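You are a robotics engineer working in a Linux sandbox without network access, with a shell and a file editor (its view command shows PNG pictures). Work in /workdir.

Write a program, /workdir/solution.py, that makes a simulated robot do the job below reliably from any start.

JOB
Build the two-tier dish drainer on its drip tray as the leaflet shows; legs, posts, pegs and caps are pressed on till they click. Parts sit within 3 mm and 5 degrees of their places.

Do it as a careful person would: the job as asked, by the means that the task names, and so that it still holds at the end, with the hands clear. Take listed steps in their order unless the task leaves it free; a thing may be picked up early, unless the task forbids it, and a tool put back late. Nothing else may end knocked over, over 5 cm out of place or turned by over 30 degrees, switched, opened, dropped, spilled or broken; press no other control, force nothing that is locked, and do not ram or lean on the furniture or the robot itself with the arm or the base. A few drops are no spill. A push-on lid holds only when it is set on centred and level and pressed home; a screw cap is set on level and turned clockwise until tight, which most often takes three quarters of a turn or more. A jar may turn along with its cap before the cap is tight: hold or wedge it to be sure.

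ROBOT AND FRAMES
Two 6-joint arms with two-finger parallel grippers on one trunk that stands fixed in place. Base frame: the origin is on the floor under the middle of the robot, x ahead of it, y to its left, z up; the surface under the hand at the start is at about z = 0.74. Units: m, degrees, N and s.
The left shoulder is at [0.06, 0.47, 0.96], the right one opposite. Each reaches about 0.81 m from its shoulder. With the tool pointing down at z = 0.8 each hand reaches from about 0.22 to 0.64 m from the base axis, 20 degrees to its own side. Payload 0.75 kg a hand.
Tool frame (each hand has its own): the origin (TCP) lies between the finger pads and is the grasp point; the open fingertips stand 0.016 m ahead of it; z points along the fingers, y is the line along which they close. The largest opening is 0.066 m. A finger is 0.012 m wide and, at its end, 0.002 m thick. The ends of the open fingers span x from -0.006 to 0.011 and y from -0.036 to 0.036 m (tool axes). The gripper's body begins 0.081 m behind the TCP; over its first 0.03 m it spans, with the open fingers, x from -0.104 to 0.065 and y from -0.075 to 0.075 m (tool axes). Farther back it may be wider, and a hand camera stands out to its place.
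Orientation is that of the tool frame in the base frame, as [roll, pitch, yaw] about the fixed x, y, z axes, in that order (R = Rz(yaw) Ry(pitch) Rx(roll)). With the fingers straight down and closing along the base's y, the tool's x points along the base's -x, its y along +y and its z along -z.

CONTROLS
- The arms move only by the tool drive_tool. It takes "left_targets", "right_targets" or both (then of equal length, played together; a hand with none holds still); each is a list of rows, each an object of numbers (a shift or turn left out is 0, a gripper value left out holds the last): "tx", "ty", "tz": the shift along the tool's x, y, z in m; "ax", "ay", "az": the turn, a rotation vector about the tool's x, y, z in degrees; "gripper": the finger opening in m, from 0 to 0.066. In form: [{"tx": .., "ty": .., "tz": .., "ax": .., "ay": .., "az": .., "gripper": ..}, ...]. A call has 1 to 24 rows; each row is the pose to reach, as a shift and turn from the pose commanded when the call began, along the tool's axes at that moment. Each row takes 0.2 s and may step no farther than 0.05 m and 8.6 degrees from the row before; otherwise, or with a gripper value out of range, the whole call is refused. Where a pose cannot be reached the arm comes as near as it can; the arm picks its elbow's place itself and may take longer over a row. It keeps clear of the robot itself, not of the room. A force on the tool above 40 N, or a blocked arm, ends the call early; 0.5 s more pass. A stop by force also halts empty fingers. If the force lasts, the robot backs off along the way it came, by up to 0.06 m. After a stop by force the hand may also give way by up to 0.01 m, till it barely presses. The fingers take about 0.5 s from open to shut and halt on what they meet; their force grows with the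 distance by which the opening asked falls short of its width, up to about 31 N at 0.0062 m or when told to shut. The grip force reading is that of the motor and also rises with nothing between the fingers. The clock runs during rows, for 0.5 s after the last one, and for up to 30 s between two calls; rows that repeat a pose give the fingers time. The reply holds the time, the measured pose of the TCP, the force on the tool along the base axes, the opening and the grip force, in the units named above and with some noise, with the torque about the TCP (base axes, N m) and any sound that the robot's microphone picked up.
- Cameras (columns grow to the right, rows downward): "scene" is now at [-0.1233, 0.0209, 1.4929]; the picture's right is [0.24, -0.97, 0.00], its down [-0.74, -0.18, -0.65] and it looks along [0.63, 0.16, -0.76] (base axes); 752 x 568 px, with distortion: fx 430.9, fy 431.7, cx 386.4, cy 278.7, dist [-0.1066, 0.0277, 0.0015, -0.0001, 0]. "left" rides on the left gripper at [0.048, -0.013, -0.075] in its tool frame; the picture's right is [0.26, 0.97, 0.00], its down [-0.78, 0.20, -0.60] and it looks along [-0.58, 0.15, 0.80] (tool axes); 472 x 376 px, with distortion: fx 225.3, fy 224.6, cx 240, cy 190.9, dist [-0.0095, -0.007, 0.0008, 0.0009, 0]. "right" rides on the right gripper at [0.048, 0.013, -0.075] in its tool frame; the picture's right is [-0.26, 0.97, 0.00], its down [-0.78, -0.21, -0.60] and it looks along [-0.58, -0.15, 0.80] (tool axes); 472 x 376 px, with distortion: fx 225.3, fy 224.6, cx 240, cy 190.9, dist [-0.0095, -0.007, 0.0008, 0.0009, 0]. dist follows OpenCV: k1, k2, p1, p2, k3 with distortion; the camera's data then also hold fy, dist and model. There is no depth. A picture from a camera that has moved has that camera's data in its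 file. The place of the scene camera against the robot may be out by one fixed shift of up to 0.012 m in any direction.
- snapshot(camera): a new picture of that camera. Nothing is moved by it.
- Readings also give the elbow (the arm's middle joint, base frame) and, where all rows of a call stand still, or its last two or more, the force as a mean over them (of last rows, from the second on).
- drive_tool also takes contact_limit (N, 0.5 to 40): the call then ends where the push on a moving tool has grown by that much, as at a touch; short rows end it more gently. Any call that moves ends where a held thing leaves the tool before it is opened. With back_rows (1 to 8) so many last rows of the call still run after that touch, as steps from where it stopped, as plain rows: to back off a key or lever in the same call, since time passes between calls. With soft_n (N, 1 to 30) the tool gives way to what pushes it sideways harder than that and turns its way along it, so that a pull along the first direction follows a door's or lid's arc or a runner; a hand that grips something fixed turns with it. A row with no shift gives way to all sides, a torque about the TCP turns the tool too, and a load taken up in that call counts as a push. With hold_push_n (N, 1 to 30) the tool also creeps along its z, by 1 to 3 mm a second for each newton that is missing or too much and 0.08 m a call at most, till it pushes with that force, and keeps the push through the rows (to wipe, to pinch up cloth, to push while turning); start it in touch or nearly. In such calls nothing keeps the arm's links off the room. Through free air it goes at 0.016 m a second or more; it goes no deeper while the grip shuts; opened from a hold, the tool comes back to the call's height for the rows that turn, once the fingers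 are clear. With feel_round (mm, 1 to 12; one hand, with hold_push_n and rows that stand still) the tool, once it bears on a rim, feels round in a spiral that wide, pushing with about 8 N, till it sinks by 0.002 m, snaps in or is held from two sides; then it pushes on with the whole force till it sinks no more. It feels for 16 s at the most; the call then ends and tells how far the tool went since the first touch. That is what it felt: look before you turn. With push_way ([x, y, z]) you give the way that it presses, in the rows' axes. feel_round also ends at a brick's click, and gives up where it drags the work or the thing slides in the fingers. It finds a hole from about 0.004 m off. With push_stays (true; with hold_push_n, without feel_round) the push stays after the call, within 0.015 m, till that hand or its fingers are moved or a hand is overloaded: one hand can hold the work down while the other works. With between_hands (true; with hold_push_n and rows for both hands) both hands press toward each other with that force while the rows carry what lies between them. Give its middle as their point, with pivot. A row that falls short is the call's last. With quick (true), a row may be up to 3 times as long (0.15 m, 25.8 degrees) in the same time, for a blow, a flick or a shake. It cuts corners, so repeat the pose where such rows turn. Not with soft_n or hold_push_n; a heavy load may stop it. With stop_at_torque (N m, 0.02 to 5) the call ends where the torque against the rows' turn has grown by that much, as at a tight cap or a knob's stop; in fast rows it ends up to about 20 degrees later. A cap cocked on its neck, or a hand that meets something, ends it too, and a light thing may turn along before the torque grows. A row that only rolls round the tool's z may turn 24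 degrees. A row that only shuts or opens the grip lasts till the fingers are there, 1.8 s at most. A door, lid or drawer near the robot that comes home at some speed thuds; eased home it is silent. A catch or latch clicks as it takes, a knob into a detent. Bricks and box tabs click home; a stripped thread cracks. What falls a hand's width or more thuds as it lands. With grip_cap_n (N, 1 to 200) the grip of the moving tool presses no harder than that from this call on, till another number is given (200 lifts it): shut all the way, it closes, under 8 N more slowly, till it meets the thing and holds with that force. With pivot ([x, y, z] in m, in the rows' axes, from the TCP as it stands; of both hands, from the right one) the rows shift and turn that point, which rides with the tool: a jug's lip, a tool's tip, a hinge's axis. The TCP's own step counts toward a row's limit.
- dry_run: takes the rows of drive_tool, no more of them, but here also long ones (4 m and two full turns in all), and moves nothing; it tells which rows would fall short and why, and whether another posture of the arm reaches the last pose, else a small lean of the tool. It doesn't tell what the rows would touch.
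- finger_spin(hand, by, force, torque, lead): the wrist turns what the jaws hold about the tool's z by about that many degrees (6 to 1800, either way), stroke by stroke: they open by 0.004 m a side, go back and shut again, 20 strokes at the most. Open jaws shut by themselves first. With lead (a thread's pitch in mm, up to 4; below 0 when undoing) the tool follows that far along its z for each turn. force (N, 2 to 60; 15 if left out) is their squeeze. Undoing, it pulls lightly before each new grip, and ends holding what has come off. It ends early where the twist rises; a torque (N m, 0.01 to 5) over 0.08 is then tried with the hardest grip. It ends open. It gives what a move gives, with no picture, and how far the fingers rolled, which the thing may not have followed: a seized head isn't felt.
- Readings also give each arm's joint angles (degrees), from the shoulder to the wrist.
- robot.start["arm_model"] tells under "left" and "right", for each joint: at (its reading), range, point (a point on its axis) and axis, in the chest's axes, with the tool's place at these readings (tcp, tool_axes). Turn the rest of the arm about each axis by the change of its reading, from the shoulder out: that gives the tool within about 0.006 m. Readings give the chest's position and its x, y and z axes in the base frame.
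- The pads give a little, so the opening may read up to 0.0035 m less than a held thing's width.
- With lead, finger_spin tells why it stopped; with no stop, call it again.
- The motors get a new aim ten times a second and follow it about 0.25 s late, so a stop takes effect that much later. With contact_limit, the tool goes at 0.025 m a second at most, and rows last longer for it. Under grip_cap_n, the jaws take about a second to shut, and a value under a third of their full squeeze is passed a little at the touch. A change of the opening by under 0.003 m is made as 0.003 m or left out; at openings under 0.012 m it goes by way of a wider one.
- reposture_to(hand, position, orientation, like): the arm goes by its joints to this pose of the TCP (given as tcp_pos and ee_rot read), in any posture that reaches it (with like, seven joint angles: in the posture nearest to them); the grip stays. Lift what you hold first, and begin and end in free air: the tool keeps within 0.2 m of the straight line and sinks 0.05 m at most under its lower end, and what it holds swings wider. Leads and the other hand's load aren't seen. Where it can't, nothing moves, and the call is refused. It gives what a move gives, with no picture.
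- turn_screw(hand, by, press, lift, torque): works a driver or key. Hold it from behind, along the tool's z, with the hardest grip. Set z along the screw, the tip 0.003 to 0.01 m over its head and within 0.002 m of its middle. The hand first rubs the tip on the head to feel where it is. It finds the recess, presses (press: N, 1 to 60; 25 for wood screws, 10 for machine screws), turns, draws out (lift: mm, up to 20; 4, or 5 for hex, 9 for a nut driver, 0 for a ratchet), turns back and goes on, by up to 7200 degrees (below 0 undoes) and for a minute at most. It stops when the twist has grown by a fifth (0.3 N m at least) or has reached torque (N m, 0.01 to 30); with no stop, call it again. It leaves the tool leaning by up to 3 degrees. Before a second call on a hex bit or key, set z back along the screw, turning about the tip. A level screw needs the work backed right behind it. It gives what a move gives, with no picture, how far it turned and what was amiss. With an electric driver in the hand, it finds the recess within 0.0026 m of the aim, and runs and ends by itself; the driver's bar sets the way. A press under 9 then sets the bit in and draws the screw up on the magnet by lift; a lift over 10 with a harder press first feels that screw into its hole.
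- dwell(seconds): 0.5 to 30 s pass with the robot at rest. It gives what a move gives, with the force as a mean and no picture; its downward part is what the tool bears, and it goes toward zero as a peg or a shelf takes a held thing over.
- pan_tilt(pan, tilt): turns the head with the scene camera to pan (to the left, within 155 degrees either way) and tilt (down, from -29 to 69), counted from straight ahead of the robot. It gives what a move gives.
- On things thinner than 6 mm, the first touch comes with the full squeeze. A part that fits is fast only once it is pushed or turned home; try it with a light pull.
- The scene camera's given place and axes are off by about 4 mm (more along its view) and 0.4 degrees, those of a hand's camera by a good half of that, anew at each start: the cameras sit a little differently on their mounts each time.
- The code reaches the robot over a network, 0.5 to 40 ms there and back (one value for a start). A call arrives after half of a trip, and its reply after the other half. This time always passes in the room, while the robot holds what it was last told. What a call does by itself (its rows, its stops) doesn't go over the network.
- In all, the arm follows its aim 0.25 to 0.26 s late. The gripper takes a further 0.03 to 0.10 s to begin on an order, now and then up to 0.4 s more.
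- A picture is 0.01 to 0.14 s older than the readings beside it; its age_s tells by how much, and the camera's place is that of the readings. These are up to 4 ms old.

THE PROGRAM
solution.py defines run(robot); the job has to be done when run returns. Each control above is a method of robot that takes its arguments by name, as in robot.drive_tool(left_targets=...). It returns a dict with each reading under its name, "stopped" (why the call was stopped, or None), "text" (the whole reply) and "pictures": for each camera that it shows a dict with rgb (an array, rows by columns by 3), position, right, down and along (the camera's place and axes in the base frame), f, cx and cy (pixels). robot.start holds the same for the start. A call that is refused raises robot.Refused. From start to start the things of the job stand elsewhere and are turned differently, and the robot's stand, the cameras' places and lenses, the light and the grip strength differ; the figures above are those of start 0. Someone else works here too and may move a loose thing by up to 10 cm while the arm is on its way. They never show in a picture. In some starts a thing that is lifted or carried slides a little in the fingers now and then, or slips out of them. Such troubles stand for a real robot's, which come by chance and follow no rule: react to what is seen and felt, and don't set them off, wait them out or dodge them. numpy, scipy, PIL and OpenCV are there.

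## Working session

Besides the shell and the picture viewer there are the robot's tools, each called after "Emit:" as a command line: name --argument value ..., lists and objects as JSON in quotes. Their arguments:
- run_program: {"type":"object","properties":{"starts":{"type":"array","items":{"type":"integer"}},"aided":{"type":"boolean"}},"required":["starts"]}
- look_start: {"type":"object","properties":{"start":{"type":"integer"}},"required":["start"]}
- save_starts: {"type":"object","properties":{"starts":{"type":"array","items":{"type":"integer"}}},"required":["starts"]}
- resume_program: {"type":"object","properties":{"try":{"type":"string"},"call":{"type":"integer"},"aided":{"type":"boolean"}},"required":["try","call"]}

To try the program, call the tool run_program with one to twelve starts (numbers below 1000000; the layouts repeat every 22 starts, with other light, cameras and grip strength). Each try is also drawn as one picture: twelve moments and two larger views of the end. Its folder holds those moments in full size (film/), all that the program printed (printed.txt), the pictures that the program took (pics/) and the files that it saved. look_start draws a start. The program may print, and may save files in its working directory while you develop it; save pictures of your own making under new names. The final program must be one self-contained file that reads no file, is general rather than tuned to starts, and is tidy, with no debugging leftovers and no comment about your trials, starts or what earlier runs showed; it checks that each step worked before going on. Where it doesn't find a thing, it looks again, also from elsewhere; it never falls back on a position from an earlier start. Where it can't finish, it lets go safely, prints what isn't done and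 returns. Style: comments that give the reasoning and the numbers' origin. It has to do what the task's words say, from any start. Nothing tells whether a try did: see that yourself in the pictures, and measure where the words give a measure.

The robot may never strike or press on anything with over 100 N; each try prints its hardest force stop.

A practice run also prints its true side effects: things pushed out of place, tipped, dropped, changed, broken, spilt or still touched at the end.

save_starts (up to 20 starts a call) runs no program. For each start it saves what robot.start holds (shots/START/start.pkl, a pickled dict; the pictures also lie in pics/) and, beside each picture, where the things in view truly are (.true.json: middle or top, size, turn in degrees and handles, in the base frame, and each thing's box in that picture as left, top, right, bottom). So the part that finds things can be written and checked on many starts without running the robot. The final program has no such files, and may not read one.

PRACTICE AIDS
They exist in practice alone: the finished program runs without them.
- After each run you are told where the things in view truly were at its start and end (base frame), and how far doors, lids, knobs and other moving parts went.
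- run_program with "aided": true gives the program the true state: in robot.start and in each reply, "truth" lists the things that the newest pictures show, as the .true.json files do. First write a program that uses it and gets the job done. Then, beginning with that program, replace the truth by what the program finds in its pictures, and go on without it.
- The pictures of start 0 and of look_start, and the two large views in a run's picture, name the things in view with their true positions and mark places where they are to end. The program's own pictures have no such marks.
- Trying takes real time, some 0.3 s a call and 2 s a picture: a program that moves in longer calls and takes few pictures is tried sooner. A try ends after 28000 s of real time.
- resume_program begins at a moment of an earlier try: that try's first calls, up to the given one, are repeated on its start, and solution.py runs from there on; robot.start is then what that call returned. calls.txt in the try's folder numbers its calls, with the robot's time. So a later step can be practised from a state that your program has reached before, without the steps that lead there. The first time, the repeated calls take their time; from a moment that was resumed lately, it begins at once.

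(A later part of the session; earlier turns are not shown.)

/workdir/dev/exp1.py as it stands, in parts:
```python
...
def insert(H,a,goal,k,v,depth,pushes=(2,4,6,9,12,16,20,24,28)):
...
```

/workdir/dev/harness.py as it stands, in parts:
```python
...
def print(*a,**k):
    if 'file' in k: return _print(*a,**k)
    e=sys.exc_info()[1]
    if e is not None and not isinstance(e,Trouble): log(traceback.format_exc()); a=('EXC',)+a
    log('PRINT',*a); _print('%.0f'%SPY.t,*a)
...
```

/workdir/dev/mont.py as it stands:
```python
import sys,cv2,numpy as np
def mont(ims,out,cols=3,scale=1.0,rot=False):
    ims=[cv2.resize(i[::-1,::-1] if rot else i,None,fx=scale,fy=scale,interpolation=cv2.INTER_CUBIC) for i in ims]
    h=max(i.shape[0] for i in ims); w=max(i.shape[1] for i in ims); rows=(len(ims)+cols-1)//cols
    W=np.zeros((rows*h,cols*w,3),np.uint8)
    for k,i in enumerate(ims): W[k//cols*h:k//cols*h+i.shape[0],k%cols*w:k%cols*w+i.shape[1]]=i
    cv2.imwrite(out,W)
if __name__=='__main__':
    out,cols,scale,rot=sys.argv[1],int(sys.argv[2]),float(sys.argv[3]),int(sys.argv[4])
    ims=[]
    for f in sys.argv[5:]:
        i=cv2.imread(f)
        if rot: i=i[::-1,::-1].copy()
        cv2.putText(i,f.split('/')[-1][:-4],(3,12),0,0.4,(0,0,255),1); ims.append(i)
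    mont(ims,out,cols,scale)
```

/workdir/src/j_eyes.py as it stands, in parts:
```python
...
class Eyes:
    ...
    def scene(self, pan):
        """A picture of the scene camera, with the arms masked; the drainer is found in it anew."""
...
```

```bash
cd /workdir && cat src/f_world.py src/g_grasps.py
```

```text
# ---------------------------------------------------------------- what is in the way

FAR = 0.05   # distances beyond this are not worked out
EDGE = 0.24  # the table's front edge
# The robot's own platform and the arms' bases, with the 0.01 m more by which it keeps clear of itself.
ROBOT = Shape(boxes=[((-300, -620, 700), (178, 620, 841))],
              rounds=[(60, y, [(0, 833), (90, 833), (90, 990), (0, 990)]) for y in (470, -470)])
SKINS = {kind: skin([shape.corners], max(0.012, 0.1 * shape.high[0])) for kind, shape in SHAPES.items()}


class Thing:
    """A part of the kit. While it is held, `pose` is counted from the tool."""

    def __init__(self, kind, T, lead=0.0):
        self.kind, self.shape, self.pose = kind, SHAPES[kind], T
        self.lead = lead   # the evidence so far that it lies this way round, and not end for end

    @property
    def middle(self):
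        return apply(self.pose, (self.shape.low + self.shape.high) / 2)


def needed(points):
    """The gap that points of the hand need: the tips are placed best, the body least well."""
    return np.interp(points[:, 2], (-0.1, 0.0), (8 * MM, 1.5 * MM))


def hand_points(opening, coarse):
    fingers = np.vstack(both_fingers(FINGER_SKIN[::4] if coarse else FINGER_SKIN, opening))
    points = np.vstack([fingers, BODY_SKIN])
    return points, needed(points)


class World:
    """The table, the robot, these things and whatever else stands about (`clutter`)."""

    def __init__(self, things, clutter=None):
        self.things, self.clutter = list(things), clutter

    def without(self, thing):
        return World([t for t in self.things if t is not thing], self.clutter)

    def plus(self, things):
        return World(self.things + list(things), self.clutter)

    def distance(self, points, far=FAR):
        """How far these points are from everything but the table, up to `far`."""
        gap = np.minimum(np.full(len(points), far), far if self.clutter is None else self.clutter.distance(points))
        x, y, z = points.T.copy()
        for shape, T in [(ROBOT, np.eye(4))] + [(t.shape, t.pose) for t in self.things]:
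            corners = apply(T, grid(*zip(shape.low, shape.high)))
            low, high = corners.min(0) - far, corners.max(0) + far
            near = np.flatnonzero((x > low[0]) & (x < high[0]) & (y > low[1]) & (y < high[1]) & (z > low[2]) & (z < high[2]))
            if not len(near):
                continue
            local = apply(inv(T), points[near])
            # Only points nearer to the shape's box than to anything so far can matter.
            matter = np.maximum(shape.low - local, local - shape.high).max(1) < gap[near]
            near, local = near[matter], local[matter]
            for i in range(0, len(near), 4000):
                gap[near[i:i + 4000]] = np.minimum(gap[near[i:i + 4000]], shape.distance(local[i:i + 4000]))
        return gap

    def slack(self, arm, q, opening, load=None, coarse=False, table=True):
        """For each posture, how much more room hand, forearm and load have than they need, up to 0.024 m."""
        elbow, wrist, tool = chain(q)
        points, need = hand_points(opening, coarse)
        if load is not None:
            points = np.vstack([points, apply(load.pose, SKINS[load.kind])])
            need = np.r_[need, np.zeros(len(points) - len(need))]
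        # The forearm counts as the line along its underside, with 0.025 m to either side.
        forearm = np.linspace(elbow, wrist, 12, axis=1)[:, 4:] + arm.origin - 0.02 * UP
        points = np.concatenate([apply(shifted(tool, arm.origin), points), forearm], 1)
        need = np.r_[need, np.full(8, 0.025)]
        gap = np.hstack([self.distance(some.reshape(-1, 3), far).reshape(len(q), -1)
                         for some, far in ((points[:, :-8], 0.032), (points[:, -8:], FAR))]) - need
        return (np.minimum(gap, points[..., 2] - TABLE - need) if table else gap).min(1)


def cheapest(costs, check, rounds=300):
    """Cheapest way from node 0 to node 1; costs are guesses until `check(i, j)` gives the true ones."""
    costs, checked = costs.copy(), set()
    for _ in range(rounds):
        total, before = dijkstra(np.where(np.isfinite(costs), costs + 1e-9, 0), indices=0, return_predecessors=True)
        if not np.isfinite(total[1]):
            break
        way = [1]
        while way[0] != 0:
            way.insert(0, before[way[0]])
        for step in zip(way, way[1:]):
            if step not in checked:
                checked.add(step)
                guess, costs[step] = costs[step], check(*step)
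                if costs[step] > guess + 1e-9:
                    break
        else:
            return way
    return None


def route(arm, world, start, goal, opening, spare, strays):
    """Waypoints in joint space to the goal, with room to spare; less near ends that have less.

    The waypoints tried lie above the ends and between them, with so many random `strays` round those.
    """
    ends = np.array([start, goal])
    tools = arm.tool_at(ends)
    middle = ends.mean(0)
    nodes = [ends] + [arm.joints(shifted(tools, rise * UP)) for rise in (0.04, 0.09, 0.16)]
    for back in (8, 18, 32):   # raising the shoulder lifts the hand; bending the elbow draws it in
        nodes += [np.vstack([ends, middle]) + (0, -back, fold, 0, 0, 0) for fold in (0, 0.8 * back)]
    nodes = np.vstack(nodes + [[(q[0], -10, 100, 0, 70, q[5]) for q in (*ends, middle)]])
    random = np.random.default_rng(arm.looks)
    scatter = random.normal(size=(strays, 6)) * random.uniform(2, 14, (strays, 1)) * (1, 0.7, 1, 2, 1.3, 2.5)
    nodes = np.vstack([nodes, random.choice(np.vstack([nodes] + [ends] * 5), strays) + scatter])
    nodes = nodes[(np.arange(len(nodes)) < 2) | (arm.room(nodes) > 0)]
    slack = world.slack(arm, nodes, opening, arm.load, coarse=True)
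    levers = np.array([0.6, 0.6, 0.5, 0.33, 0.33, 0.33]) * DEG

    def wanted(q):
        away = np.abs((q[:, None] - ends) * levers).max(2)
        return np.minimum(spare, (slack[:2] - 2 * MM + 0.2 * away).min(1))

    def check(i, j):
        q = np.linspace(nodes[i], nodes[j], int(apart[i, j] / 0.015) + 3)[1:-1]
        if not (world.slack(arm, q, opening, arm.load, coarse=True) >= wanted(q)).all():
            return np.inf
        # A load is kept over the table, away from its edge.
        overhang = np.clip((EDGE + 0.08 - arm.tool_at(q)[:, 0, 3]) / 0.02, 0, 10).mean()
        return apart[i, j] * (1 + overhang * (arm.load is not None))

    nodes = np.vstack([ends, nodes[2:][slack[2:] >= wanted(nodes[2:])]])
    apart = length((nodes[:, None] - nodes) * levers) + 0.03
    # Among many waypoints only neighbours are joined.
    near = apart <= np.sort(apart, 1)[:, min(len(nodes) - 1, 15 if strays else 99), None]
    way = cheapest(np.where(near | near.T, apart, np.inf), check)
    return None if way is None else nodes[way[1:]]
# ---------------------------------------------------------------- grasps

PAD = np.array([4.7, 0, 10]) * MM   # the middle of a fingertip's pad, in the tool's frame
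CLEAR = 8 * MM                      # the fingers open this much wider than what they take
HOVER = 0.035                       # grasps and seats are approached from this far above


class Grasps:
    """The ways to hold one kind of part, from rows (point, orientation, how far out on the pads, width, cost, firm).

    poses[k, v]: the tool in the part's frame. The variants v of a grasp k are the same thing
    to the part, by its symmetry, so one may be used to pick it and another to put it down.
    Only firm grasps serve to press a part on.
    """

    def __init__(self, kind, rows, spins):
        points, R, outs, widths, costs, firm = (np.array(column) for column in zip(*rows))
        poses = pose(points * MM, R) @ pose(-PAD - outs[:, None] * MM * UP)
        hands = (hand_points(min(width * MM + CLEAR, WIDE), False) for width in widths)
        clear = np.array([(SHAPES[kind].distance(apply(T, hand)) > need - 1 * MM).all()
                          for T, (hand, need) in zip(poses, hands)])
        self.spins = pose(R=turn("z", spins))
        self.poses = self.spins @ poses[clear, None]
        self.widths, self.costs, self.points = widths[clear] * MM, costs[clear], points[clear]
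        # What pressing costs more: a camera that is level with the part's foot sees its seat edge-on.
        eye = apply(poses, np.array(CAMERA_MOUNT["left"][:3]) * (MM, 0, MM))[:, 2]
        self.pressing = np.where(firm, np.interp(eye, (0.005, 0.025), (8, 0)), np.inf)[clear]

    def like(self, k):
        """Which grasps differ from this one by less than 10 mm and 10 degrees."""
        turns = to_six(inv(self.poses[k, 0]) @ self.poses[:, 0])[:, 3:]
        return (length(self.points - self.points[k]) < 10) & (length(turns) < 10 * DEG)


def leaning(yaw, lean):
    """The tool's orientation from above. A positive lean lowers the side of the hand that the camera is on."""
    return turn("z", yaw) @ turn("y", -lean) @ DOWN


def round_grasps(kind, heights, width, ends):
    """Across the axis at these heights (mm), from any side and at any lean.

    Held by the very tips, a part can be had from a little farther off and nearer the table. One that
    lies far out or in a corner may have to be taken by one of its `ends` (height, width), or end to end.
    """
    leans = [0, 12, 24, 32, 38, 42, 45, 48, 52, 58, 66, 78, 90]
    leans += [180 - lean for lean in leans[5:-1]]

    def across(height, width, lean, out, cost):
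        end_on = np.interp(abs(lean + 27), (8, 28), (1, 0))   # at this lean the camera sees the part from its end
        cost += (min(abs(lean), 90) / 60) ** 2 + 0.4 * out + end_on * height / 100
        return (0, 0, height), leaning(0, lean), out, width, cost, out == 0

    rows = [across(height, width, lean, out, 0.3 * i) for i, height in enumerate(heights)
            for lean in leans + [-lean for lean in leans[1:]] for out in ((0,) if -60 < lean < 0 else (0, 3.5))]
    rows += [across(*end, sign * (90 + side * slant), 3.5, 3)
             for end, side in zip(ends, (1, -1)) for slant in (0, 20, 35, 45, 52) for sign in (1, -1)]
    tall = SHAPES[kind].high[2] / MM
    if tall * MM + CLEAR < WIDE:
        rows += [((0, 0, tall / 2), turn("x", side) @ DOWN, 0, tall, 6, False) for side in (90, -90)]
    return Grasps(kind, rows, np.arange(0, 360, 10))


def tier_grasps(kind):
    """Pinching a wall, rib or stud, with any lean in its plane; the nearer the middle, the better.

    Beyond 40 degrees the camera gets so low that the tier's wall hides the drainer from it.
    """
    holds = [((WALL_X, 0, 18), 90, 3.2), ((0, WALL_Y, 18), 0, 3.2)]
    if kind == "plate tier":
        holds += [((x, 0, 15), 90, 2.9) for x in (0, 22, 44, 66, 88)]
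    else:
        holds += [((0, 0, 15.5), yaw, 8.8) for yaw in range(0, 180, 20)] + [((PEG_PITCH, 0, 15.5), 90, 8.8)]
    return Grasps(kind, [(point, leaning(yaw + flip, lean), 0, width,
                          length(np.array(point[:2])) / 30 + (lean / 50) ** 2 + max(lean - 40, 0) / 5, True)
                         for point, yaw, width in holds for flip in (0, 180)
                         for lean in (-36, -24, -12, 0, 12, 24, 32, 40, 46, 54)], np.array([0, 180]))


GRASPS = {row[0]: round_grasps(*row) for row in (
    ("leg", [19], 20.7, [(7, 20.7), (25, 20.7)]), ("post", [75, 50], 20.7, [(8, 20.7), (88, 20.7)]),
    ("peg", [30], 20.2, [(7, 22.5), (56, 16.5)]), ("cap", [10.5], 24.1, []), ("cup", [72, 45], 54.4, [(12, 49)]))}
GRASPS.update({kind: tier_grasps(kind) for kind in ("plate tier", "glass tier")})


def over_table(tools, openings):
    """How much more room the hand has over the table than it needs."""
    up, room = tools[:, 2, :3], []
    for corners, apart in ((np.vstack(FINGER), openings / 2), (np.vstack(BODY), 0)):
        lowest = up[:, ::2] @ corners[:, ::2].T - np.abs(up[:, 1:2] * corners[:, 1]) - needed(corners)
        room.append(lowest.min(1) - np.abs(up[:, 1]) * apart)
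    return np.minimum(*room) + tools[:, 2, 3] - TABLE


def rate(arm, world, tools, widths, pressing=False, give=0):
    """The cost of closing or opening the fingers at these tool poses; infinite where it cannot be done.

    Without a world, only the table and the arm's reach count. A plan is made without `give` and
    carried out with it, since a close look shifts things by a millimetre or two.
    """
    openings = np.broadcast_to(np.minimum(widths + CLEAR, WIDE), len(tools))
    # The table's height is well known; but a part that swivels under a push brings the hand down.
    least = (3 if pressing else 12) * (over_table(tools, openings) + give * 3 * MM)
    costs, chosen = np.full(len(tools), np.inf), np.nonzero(least > 0)[0]
    q = arm.joints(shifted(tools[chosen], np.array([0, 0.4, 1.1])[:, None, None] * HOVER * UP))
    room = arm.room(q, give).min(0)
    if pressing:   # the shoulder's aim must be able to go on beyond the seat
        room = np.minimum(room, JOINT_HIGH[1] - 3 + give - q[0, :, 1] + arm.errors[1])
    chosen, q, room = chosen[room > 0], q[:, room > 0], room[room > 0]
    least = np.minimum(least[chosen], 0.02)
    for opening, postures in itertools.product(np.unique(openings), q if world else ()):
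        left = (least > 0) & (openings[chosen] == opening)
        if left.any():
            slack = world.slack(arm, postures[left], opening, table=False) + give * 2 * MM
            least[left] = np.minimum(least[left], slack)
    costs[chosen] = np.where(least > 0, 4 / (room + 1) + 6 * MM / (np.abs(least) + 1.5 * MM), np.inf)
    return costs


def options(arm, world, kind, T, pressing=False):
    """Costs [grasp, variant] of holding a part of this kind that is at pose T."""
    grasps = GRASPS[kind]
    shape = grasps.poses.shape[:2]
    if length(T[:2, 3] - arm.origin[:2]) > 0.76 + SHAPES[kind].high.max():
        return np.full(shape, np.inf)
    costs = rate(arm, world, (T @ grasps.poses).reshape(-1, 4, 4), np.repeat(grasps.widths, shape[1]), pressing)
    return costs.reshape(shape) + (grasps.pressing[:, None] if pressing else 0)
```

```bash
cd /workdir && ls runs/048_start600/pics | grep png | sed 's/.png//' | awk -F_ '$1>=440' | tr '\n' ' '; echo; cat runs/048_start600/pics/580_scene.json | head -c 700; echo; python - <<'EOF'
import cv2,sys,glob
sys.path.insert(0,'dev')
from mont import mont
fs=[f for f in sorted(glob.glob('runs/048_start600/pics/*scene.png')) if int(f.split('/')[-1][:3])>=440][:9]
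ims=[]
for f in fs:
    i=cv2.imread(f)[150:340,300:680].copy(); i=cv2.resize(i,None,fx=1.6,fy=1.6,interpolation=cv2.INTER_CUBIC); cv2.putText(i,f.split('/')[-1],(3,14),0,.5,(0,0,255),1); ims.append(i)
mont(ims,'/tmp/m.png',3)
EOF
```

```text
440_right 442_right 447_right 449_right 453_right 454_scene 456_right 462_right 464_right 470_scene 472_scene 474_scene 476_scene 478_left 480_right 482_right 483_scene 485_right 487_right 495_right 499_right 505_scene 508_right 514_right 517_right 522_scene 525_right 531_right 534_right 536_right 540_right 542_right 547_right 548_scene 551_right 556_right 559_right 561_right 566_right 568_right 570_right 572_right 574_right 579_right 580_scene 583_scene 584_scene 585_scene 586_scene 587_scene 588_scene 589_scene 590_scene 591_scene 592_scene 593_scene 594_scene 595_scene 596_scene 597_scene 598_scene 599_scene 600_scene 601_scene 602_scene 603_scene 604_scene 605_scene 
{"position": [-0.1236, -0.0, 1.4891], "right": [-0.001, -1.0, 0.0], "down": [-0.7874, 0.0008, -0.6164], "along": [0.6164, -0.0006, -0.7874], "f": 336.2, "cx": 386.4, "cy": 278.7, "fy": 336.8, "dist": [-0.1066, 0.0277, 0.0015, -0.0001, 0], "model": "radial", "age_s": 0.038}
```

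View /tmp/m.png

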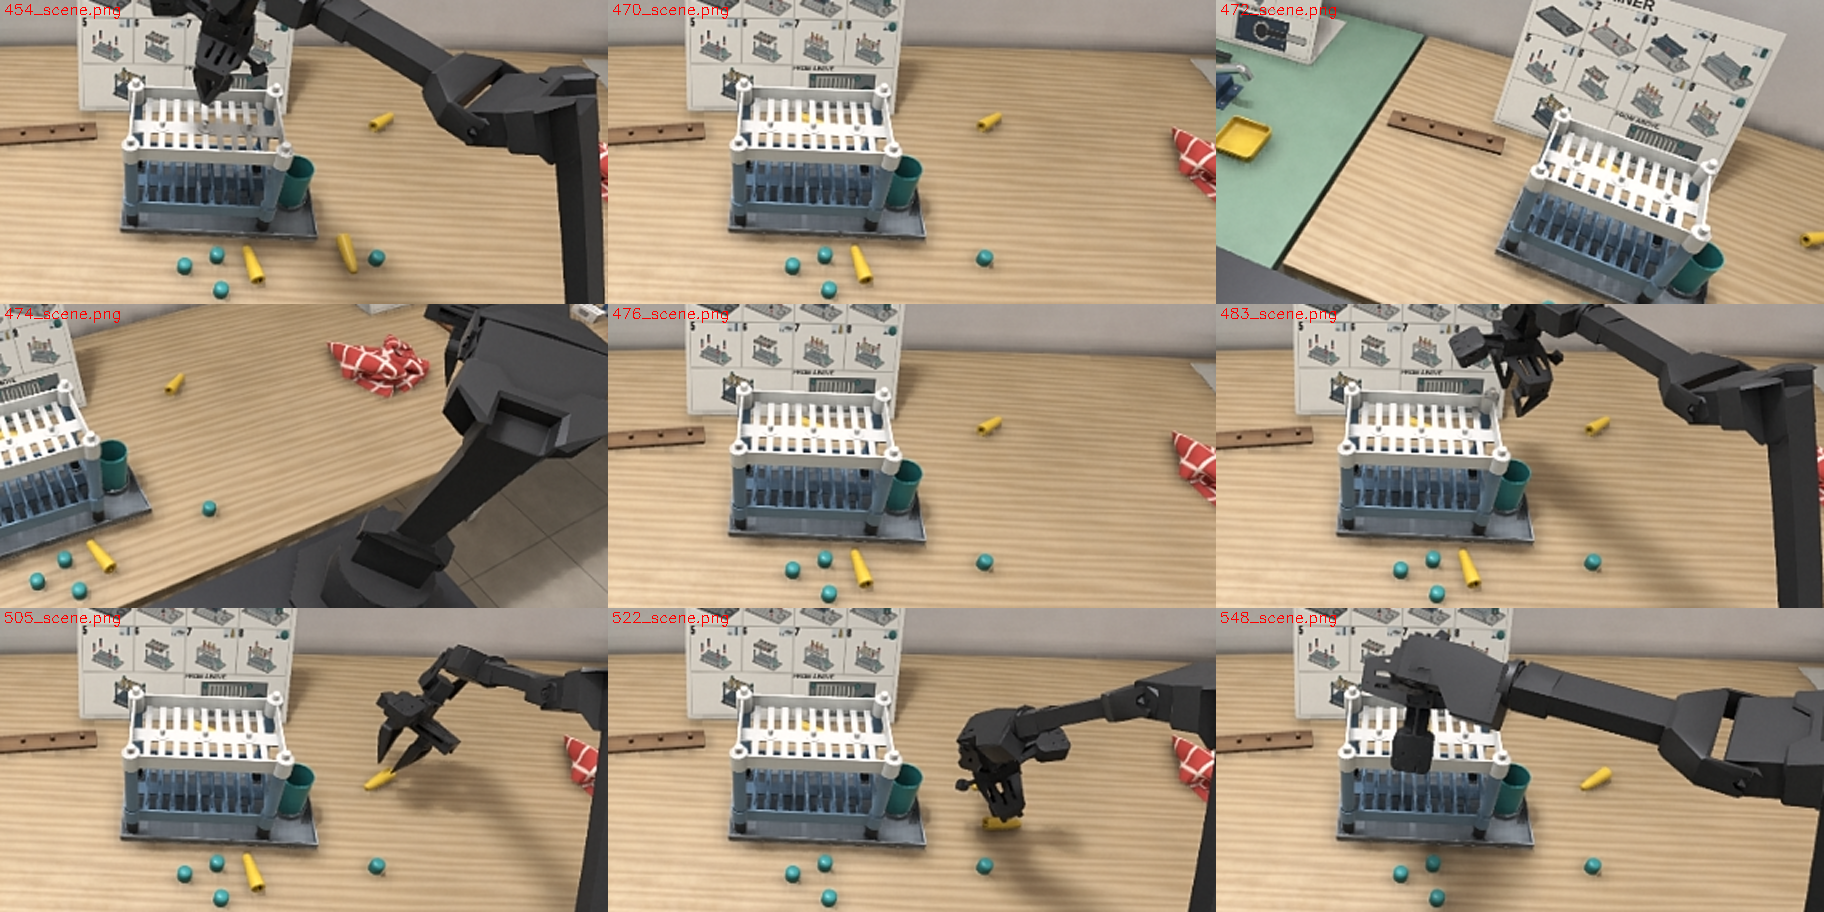

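```bash
cd /workdir && cd runs/048_start600/pics && python /workdir/dev/mont.py /tmp/m.png 3 1.2 0 462_right.png 464_right.png 478_left.png 480_right.png 482_right.png 579_right.png; sed -n 418,445p ../calls.txt | tr '\n' ';'
```

```text
418 743.0 s drive_tool;419 744.7 s drive_tool;420 744.7 s snapshot;421 749.3 s drive_tool;422 749.3 s snapshot;423 751.4 s drive_tool;424 752.1 s reposture_to;425 752.8 s drive_tool;426 754.7 s drive_tool;427 758.7 s drive_tool;428 758.7 s snapshot;429 760.3 s pan_tilt;430 760.3 s snapshot;431 762.2 s pan_tilt;432 762.2 s snapshot;433 764.0 s pan_tilt;434 764.0 s snapshot;435 765.2 s drive_tool;436 765.2 s snapshot;437 766.7 s drive_tool;438 766.7 s snapshot;439 771.9 s drive_tool;440 772.0 s snapshot;441 772.2 s snapshot;442 780.8 s drive_tool;443 780.8 s snapshot;444 782.0 s drive_tool;445 782.1 s snapshot;
```

View /tmp/m.png

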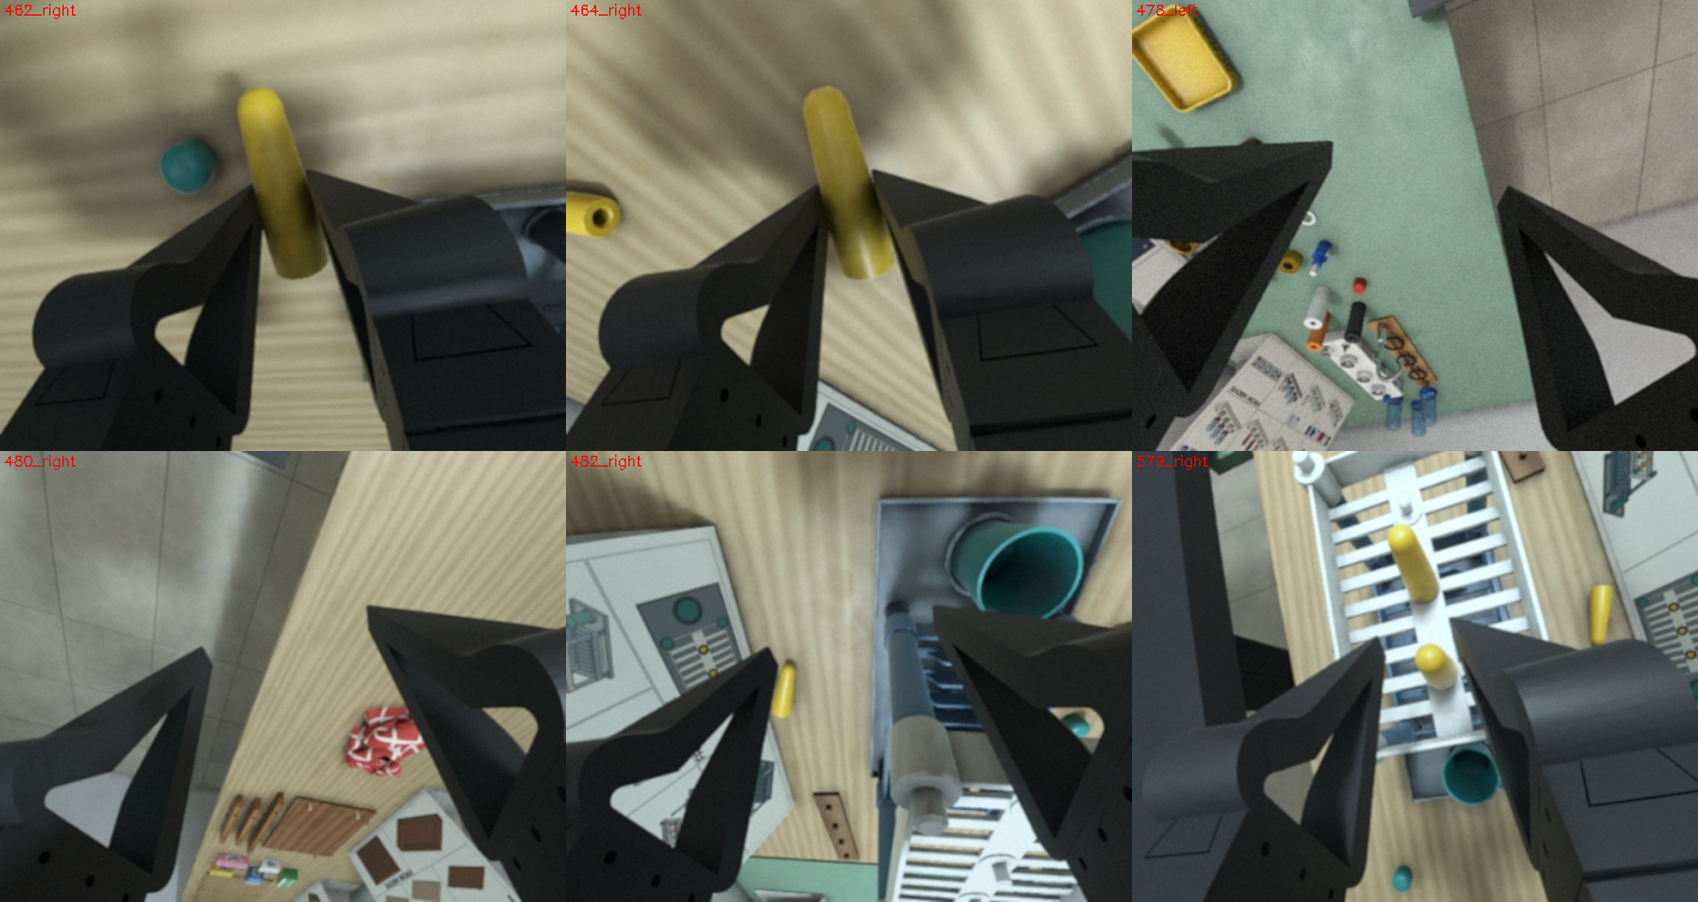

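View /workdir/runs/048_start608/film.png

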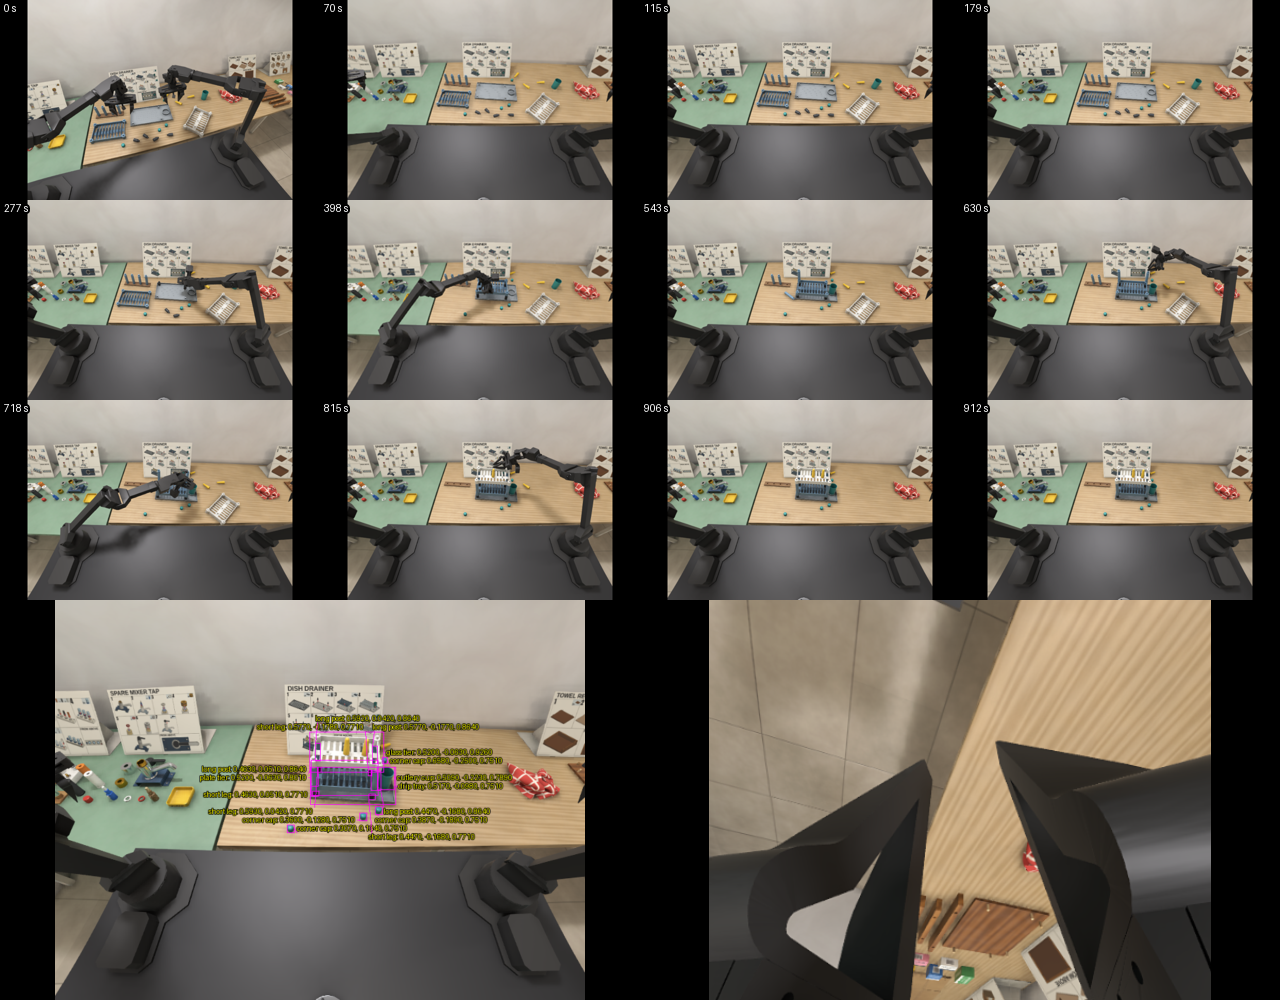

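View /workdir/runs/048_start606/film.png

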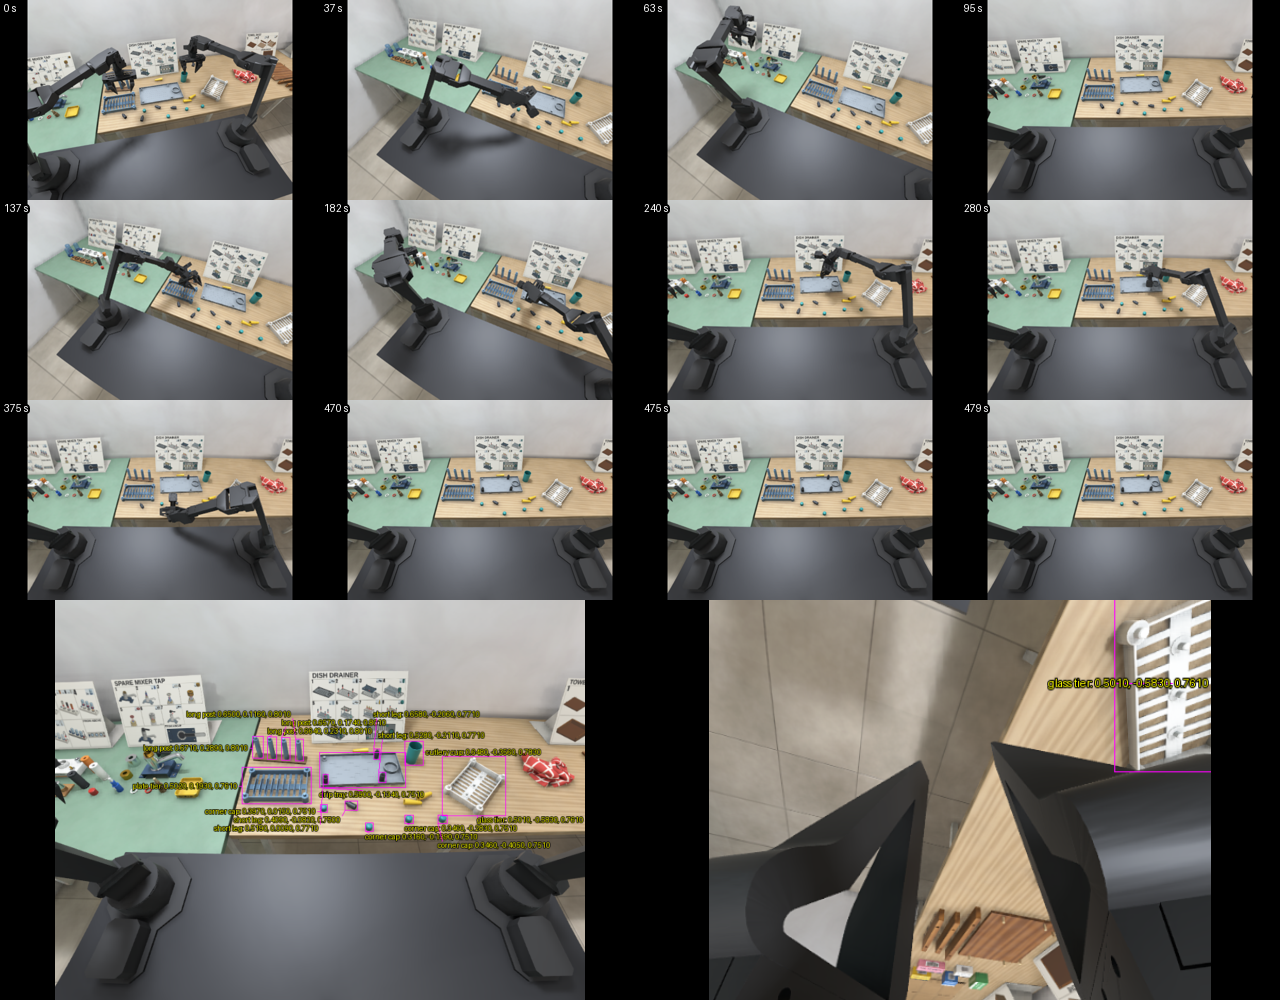

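```bash
cd /workdir && cat dev/st.py dev/lib.py dev/base.py 2>/dev/null | head -120; cat dev/t74.py | head -60; cat dev/truthw.py
```

```text
from lib import *
class FakeRobot:
    Refused=RuntimeError
def job_from(path):
    d=pickle.load(open(path,'rb')); r=FakeRobot(); r.start=d['arms'][0]['reply']
    J=Job(r); J.__dict__.update(d['job']); J.calibration.values[:]=d['values']; J.calibration.spread=d['spread']
    for a,x in zip(J.arms,d['arms']): a.__dict__.update(x)
    J.built=[Thing('tray',np.eye(4)) if x is None else Thing(x[0],STEPS[x[0]][x[1]]) for x in d['seats']]; J.loose=[Thing(*x) for x in d['loose']]
    J.clutter=Clutter.__new__(Clutter); J.clutter.__dict__.update({k:(v.astype(float) if v.dtype==np.float16 else v) for k,v in d['clutter'].items()})
    return J
def show(J):
    for t in J.loose: print(t.kind,np.round(t.middle*1e3),np.round(t.pose[:3,2],1))
def pic_view(path):
    d=json.load(open(path[:-4]+'.json')); d['rgb']=cv2.imread(path)[...,::-1]; return View(d)
import glob,pickle,json,sys,time
for _f in sorted(glob.glob('/workdir/src/*.py')): exec(compile(open(_f).read(),_f,'exec'))
from mont import mont
np.set_printoptions(suppress=True,linewidth=170,precision=2)
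def draw(v,T,parts,im=None,col=(0,0,255),s=2,blockers=()):
    if im is None: im=cv2.resize(v.rgb[...,::-1],None,fx=s,fy=s,interpolation=cv2.INTER_CUBIC)
    P=v.visible(T,parts,blockers,2.5)[:,:3]
    for u in v.project(apply(T,P)): 
        x,y=np.round((u+.5)*s-.5).astype(int); im[y:y+1+(s>2),x:x+1+(s>2)]=col
    return im
for _g in GRASPS.values(): _g.leans=np.round(np.degrees(np.arctan2(_g.poses[:,0,2,0]*-1,-_g.poses[:,0,2,2])))
import numpy as np, time, pickle, os, cv2, json
from scipy.spatial.transform import Rotation as Rot
DOWN=np.array([[-1.,0,0],[0,1,0],[0,0,-1]])
def rz(a): return Rot.from_euler('z',a,degrees=True).as_matrix()
def ry(a): return Rot.from_euler('y',a,degrees=True).as_matrix()
def rx(a): return Rot.from_euler('x',a,degrees=True).as_matrix()
def unit(v): v=np.asarray(v,float); return v/np.linalg.norm(v)
SIDE={'left':1,'right':-1}
LU,LF,LT=0.3059,0.3,0.1997
def fk(h,q):
    s=SIDE[h]; q=list(q)
    if len(q)==7: del q[2]
    R=rz(-s*q[0]); sh=np.array([0.06,0.47*s,0.96])
    R2=R@ry(q[1]); el=sh+R2@np.array([0.06,0,0.3])
    R3=R2@ry(q[2]-90); w=el+R3@np.array([LF,0,0])
    R6=R3@rx(-s*q[3])@ry(q[4])@rx(-s*q[5])
    Rt=R6@np.array([[0,0,1.],[0,1,0],[-1,0,0]])
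    return w+Rt[:,2]*LT,Rt
def ik(h,p,R):
    s=SIDE[h]; w=np.asarray(p)-R[:,2]*LT-np.array([0.06,0.47*s,0.96])
    hd=np.degrees(np.arctan2(w[1],w[0])); r=np.hypot(w[0],w[1]); d=np.linalg.norm(w)
    if d>LU+LF-1e-3: return None
    e=np.degrees(np.arctan2(w[2],r)); a=np.degrees(np.arccos((LU**2+d*d-LF**2)/(2*LU*d))); b=np.degrees(np.arccos((LF**2+d*d-LU**2)/(2*LF*d)))
    q1=78.69-(e+a); q2=90-q1-(e-b)
    M=(rz(hd)@ry(q1+q2-90)).T@R@np.array([[0,0,1.],[0,1,0],[-1,0,0]]).T
    t=Rot.from_matrix(M).as_euler('XYX',degrees=True)
    return np.array([-s*hd,q1,q2,-s*t[0],t[1],-s*t[2]]),d
class Cam:
    def __init__(s,p):
        s.p=np.array(p['position'],float); R=np.array([p['right'],p['down'],p['along']],float).T
        u,_,v=np.linalg.svd(R); s.R=u@v
        s.K=np.array([[p['f'],0,p['cx']],[0,p.get('fy',p['f']),p['cy']],[0,0,1.]]); s.d=np.array(p.get('dist',[0]*5),float); s.rgb=p.get('rgb')
    def proj(s,P):
        X=(np.asarray(P,float)-s.p)@s.R; x=X[...,0]/X[...,2]; y=X[...,1]/X[...,2]; r=x*x+y*y
        k1,k2,p1,p2,k3=s.d; f=1+r*(k1+r*(k2+r*k3))
        return np.stack([s.K[0,0]*(x*f+2*p1*x*y+p2*(r+2*x*x))+s.K[0,2],s.K[1,1]*(y*f+p1*(r+2*y*y)+2*p2*x*y)+s.K[1,2]],-1)
    def ray(s,uv):
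        n=cv2.undistortPoints(np.array(uv,float).reshape(-1,1,2),s.K,s.d).reshape(-1,2)
        return np.c_[n,np.ones(len(n))]@s.R.T
    def onz(s,uv,z):
        r=s.ray(uv); return s.p+r*((z-s.p[2])/r[:,2])[:,None]
def load(path):
    p=json.load(open(path+'.json')); p['rgb']=cv2.imread(path+'.png')[...,::-1].copy(); return Cam(p)
def camT(h):
    s=SIDE[h]; R=np.array([[0.26*s,0.97,0],[-0.78,0.205*s,-0.6],[-0.58,0.15*s,0.8]]).T
    u,_,v=np.linalg.svd(R); return np.array([0.048,-0.013*s,-0.075]),u@v
def lookpose(h,target,dist,R):
    t,Rc=camT(h)
    return np.array(target)-R@(t+Rc[:,2]*dist)
class Bot:
    def __init__(s,robot):
        s.r=robot; s.last=robot.start; s.log=[]; s.n=0
    def pose(s,h):
        return np.array(s.last[h+'_tcp_pos']),Rot.from_euler('xyz',s.last[h+'_ee_rot'],degrees=True).as_matrix()
    def rows(s,h,p,R,grip=None,step=0.04,ang=7.5):
        p0,R0=s.pose(h)
        d=R0.T@(np.array(p)-p0); w=Rot.from_matrix(R0.T@R).as_rotvec(degrees=True)
        n=int(max(1,np.ceil(np.linalg.norm(d)/step),np.ceil(np.linalg.norm(w)/ang)))
        out=[]
        for i in range(1,min(n,24)+1):
            a,b=d*i/n,w*i/n
            r=dict(tx=a[0],ty=a[1],tz=a[2],ax=b[0],ay=b[1],az=b[2])
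            r={k:float(v) for k,v in r.items()}
            if grip is not None: r['gripper']=grip
            out.append(r)
        return out,n<=24
    def drive(s,h,rows,**k):
        t=time.time()
        s.last=s.r.drive_tool(**{h+'_targets':rows},**k)
        s.dt=time.time()-t
        return s.last
    def move(s,h,p,R,grip=None,**k):
        while True:
            rows,done=s.rows(h,p,R,grip)
            s.drive(h,rows,**k)
            if done or s.last['stopped']: break
        q,Q=s.pose(h)
        print(h,'move',np.round(p,4),'err mm',np.round((q-p)*1e3,1),'deg',np.round(Rot.from_matrix(Q@R.T).as_rotvec(degrees=True),1),s.last['stopped'],'%.2fs'%s.dt)
        return s.last
    def snap(s,c,tag=''):
        r=s.r.snapshot(camera=c); p=r['pictures'][c]
        s.log.append(dict(tag=tag,cam=c,pic=p,truth=r.get('truth'),read={k:v for k,v in s.last.items() if k not in('pictures','truth')}))
        return Cam(p)
    def save(s): pickle.dump(s.log,open('log.pkl','wb'))
def toolR(h,target,tilt,spin=0,lean=0):
    s=SIDE[h]; hd=np.degrees(np.arctan2(target[1]-0.47*s,target[0]-0.06))
    return rz(hd+lean)@ry(-tilt)@DOWN@rz(spin)
def viewpose(h,target,R,pt=(0.012,0,0.04)):
    return np.array(target)-R@np.array(pt)
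def jmove(b,h,p,R,grip=None):
    s=ik(h,p,R)
    if s is None: print('unreachable',p); return False
    q1=s[0]; p0,R0=b.pose(h); q0=np.delete(b.last[h+'_joint angles'],2)
    n=1
    while True:
import pickle,numpy as np
R={n:(t,r) for k in (0,2) for n,t,r in pickle.load(open('/tmp/capres%d.pkl'%k,'rb')) if t>=0}
ramp=lambda x,a,b:np.clip((x-a)/(b-a),0,1)
for n,(t,res) in R.items():
    if t>0:
        r=max((r for r in res if abs(r[5]-t)<12),key=lambda r:r[2]+r[4]); print(n,t,'facing %.2f'%r[7],np.round(r[8]))
for i in (0,1):
  for k in (0.2,0.3,0.45):
    for c in (1,1.5):
      for zero in (0.3,0.5):
        m=[]
        for n,(t,res) in R.items():
            sc=lambda r:r[2]+c*r[4]+k*ramp(r[7],0.05,0.3)*(ramp(r[8][i]/(r[8][2]+1),1,0.7)-zero)
            good=lambda r:abs(r[5]-t)<12
            m.append((max(sc(r) for r in res if good(r))-max(sc(r) for r in res if not good(r)),t))
        m=np.array(m); print(i,k,c,zero,'upright',np.sort(m[m[:,1]==0,0])[:4].round(2),'others',np.sort(m[m[:,1]>0,0])[:6].round(2))
KIND={'drip tray':'tray','plate tier':'plate tier','glass tier':'glass tier','short leg':'leg','long post':'post','cutlery cup':'cup','corner cap':'cap'}
def from_truth(t):
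    k=KIND.get(t['name'],'peg' if 'peg' in t['name'] else None)
    if k is None: return None
    c=np.array(t['centre']); S=SHAPES[k]
    if t['tilt']>45:
        R=turn('z',t['yaw']+180)@turn('y',90); return Thing(k,pose(np.r_[c[:2],t['foot_top_z'][0]+S.high[0]]-R[:,2]*S.high[2]/2,R))
    return Thing(k,pose(np.r_[c[:2],t['foot_top_z'][0]],turn('z',t['yaw'])))
def truth_things(s):
    seen={}
    for c in ('scene','left','right'):
        for t in json.load(open(f'/workdir/shots/{s}/pics/000_{c}.true.json'))['things']: seen[(t['name'],tuple(t['centre']))]=t
    return [t for t in map(from_truth,seen.values()) if t]
```

```bash
cd /workdir && python - <<'EOF'
import cv2,sys,glob
sys.path.insert(0,'dev')
from mont import mont
fs=sorted(glob.glob('runs/048_start608/pics/*scene.png'))
print([f.split('/')[-1][:3] for f in fs])
sel=[fs[i] for i in (0,2,4,6,8,10,14,18,22,26,-6,-1)]
ims=[]
for f in sel:
    i=cv2.imread(f)[150:340,280:620].copy(); i=cv2.resize(i,None,fx=1.6,fy=1.6,interpolation=cv2.INTER_CUBIC); cv2.putText(i,f.split('/')[-1],(3,14),0,.5,(0,0,255),1); ims.append(i)
mont(ims,'/tmp/m.png',3)
EOF
```

```text
['000', '007', '057', '058', '078', '080', '082', '111', '146', '179', '208', '238', '270', '298', '314', '315', '331', '362', '392', '424', '451', '484', '502', '531', '535', '536', '537', '538', '539']
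```

View /tmp/m.png

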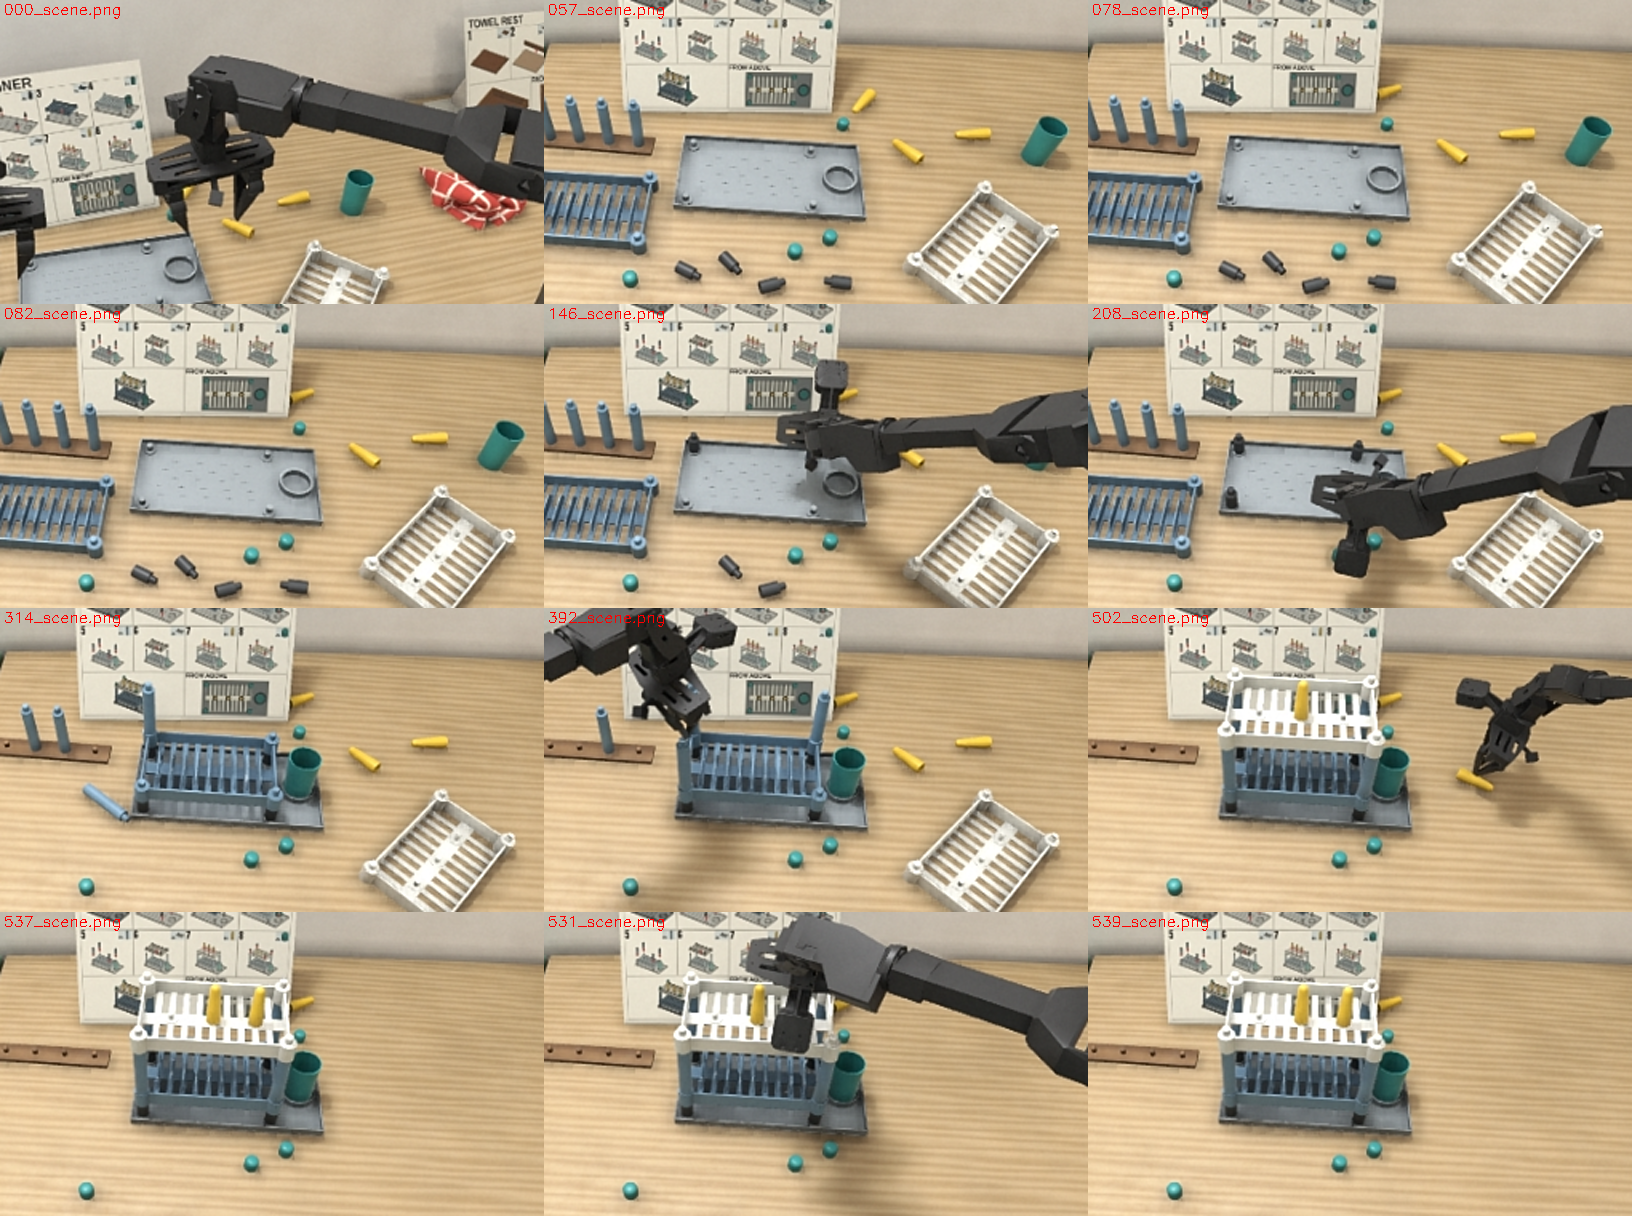

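```bash
cd /workdir && ls runs/048_start608/pics | grep png | awk -F_ '$1>=55 && $1<=90' | tr '\n' ' '; sed -n 50,75p runs/048_start608/calls.txt | tr '\n' ';'; cd runs/048_start608/pics; python /workdir/dev/mont.py /tmp/m.png 3 1.2 0 $(ls | grep "right.png" | awk -F_ '$1>=58 && $1<=78'); for f in $(ls | grep "right.json" | awk -F_ '$1>=58 && $1<=78') ../../048_start600/pics/{456,462,464}_right.json; do echo $f; cut -c1-140 $f; echo; done
```

```text
055_right.png 057_scene.png 058_scene.png 062_right.png 078_scene.png 080_scene.png 082_scene.png 086_left.png 50 141.1 s drive_tool;51 146.6 s drive_tool;52 151.9 s drive_tool;53 157.3 s drive_tool;54 162.6 s drive_tool;55 166.9 s drive_tool;56 167.7 s reposture_to;57 168.6 s drive_tool;58 170.6 s drive_tool;59 175.3 s drive_tool;60 175.4 s snapshot;61 177.1 s pan_tilt;62 177.1 s snapshot;63 179.2 s pan_tilt;64 179.3 s snapshot;65 189.1 s drive_tool;66 190.7 s drive_tool;67 190.7 s snapshot;68 192.4 s drive_tool;69 194.2 s drive_tool;70 195.1 s drive_tool;71 197.1 s drive_tool;72 197.1 s snapshot;73 202.6 s drive_tool;74 207.6 s drive_tool;75 207.6 s snapshot;062_right.json
{"position": [0.7071, -0.3238, 0.8802], "right": [-0.301, -0.9306, -0.2085], "down": [-0.9534, 0.2978, 0.0477], "along": [0.0177, 0.213, -0.

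../../048_start600/pics/456_right.json
{"position": [0.3252, -0.3293, 0.8733], "right": [0.1675, 0.9838, -0.0644], "down": [0.8527, -0.1118, 0.5104], "along": [0.4949, -0.1403, -0

../../048_start600/pics/462_right.json
{"position": [0.3201, -0.3299, 0.8711], "right": [0.1499, 0.9865, -0.065], "down": [0.8594, -0.0974, 0.5018], "along": [0.4888, -0.1311, -0.

../../048_start600/pics/464_right.json
{"position": [0.5042, -0.4124, 0.8731], "right": [-0.7242, 0.6861, -0.0691], "down": [0.5736, 0.655, 0.4918], "along": [0.3828, 0.3165, -0.8
```

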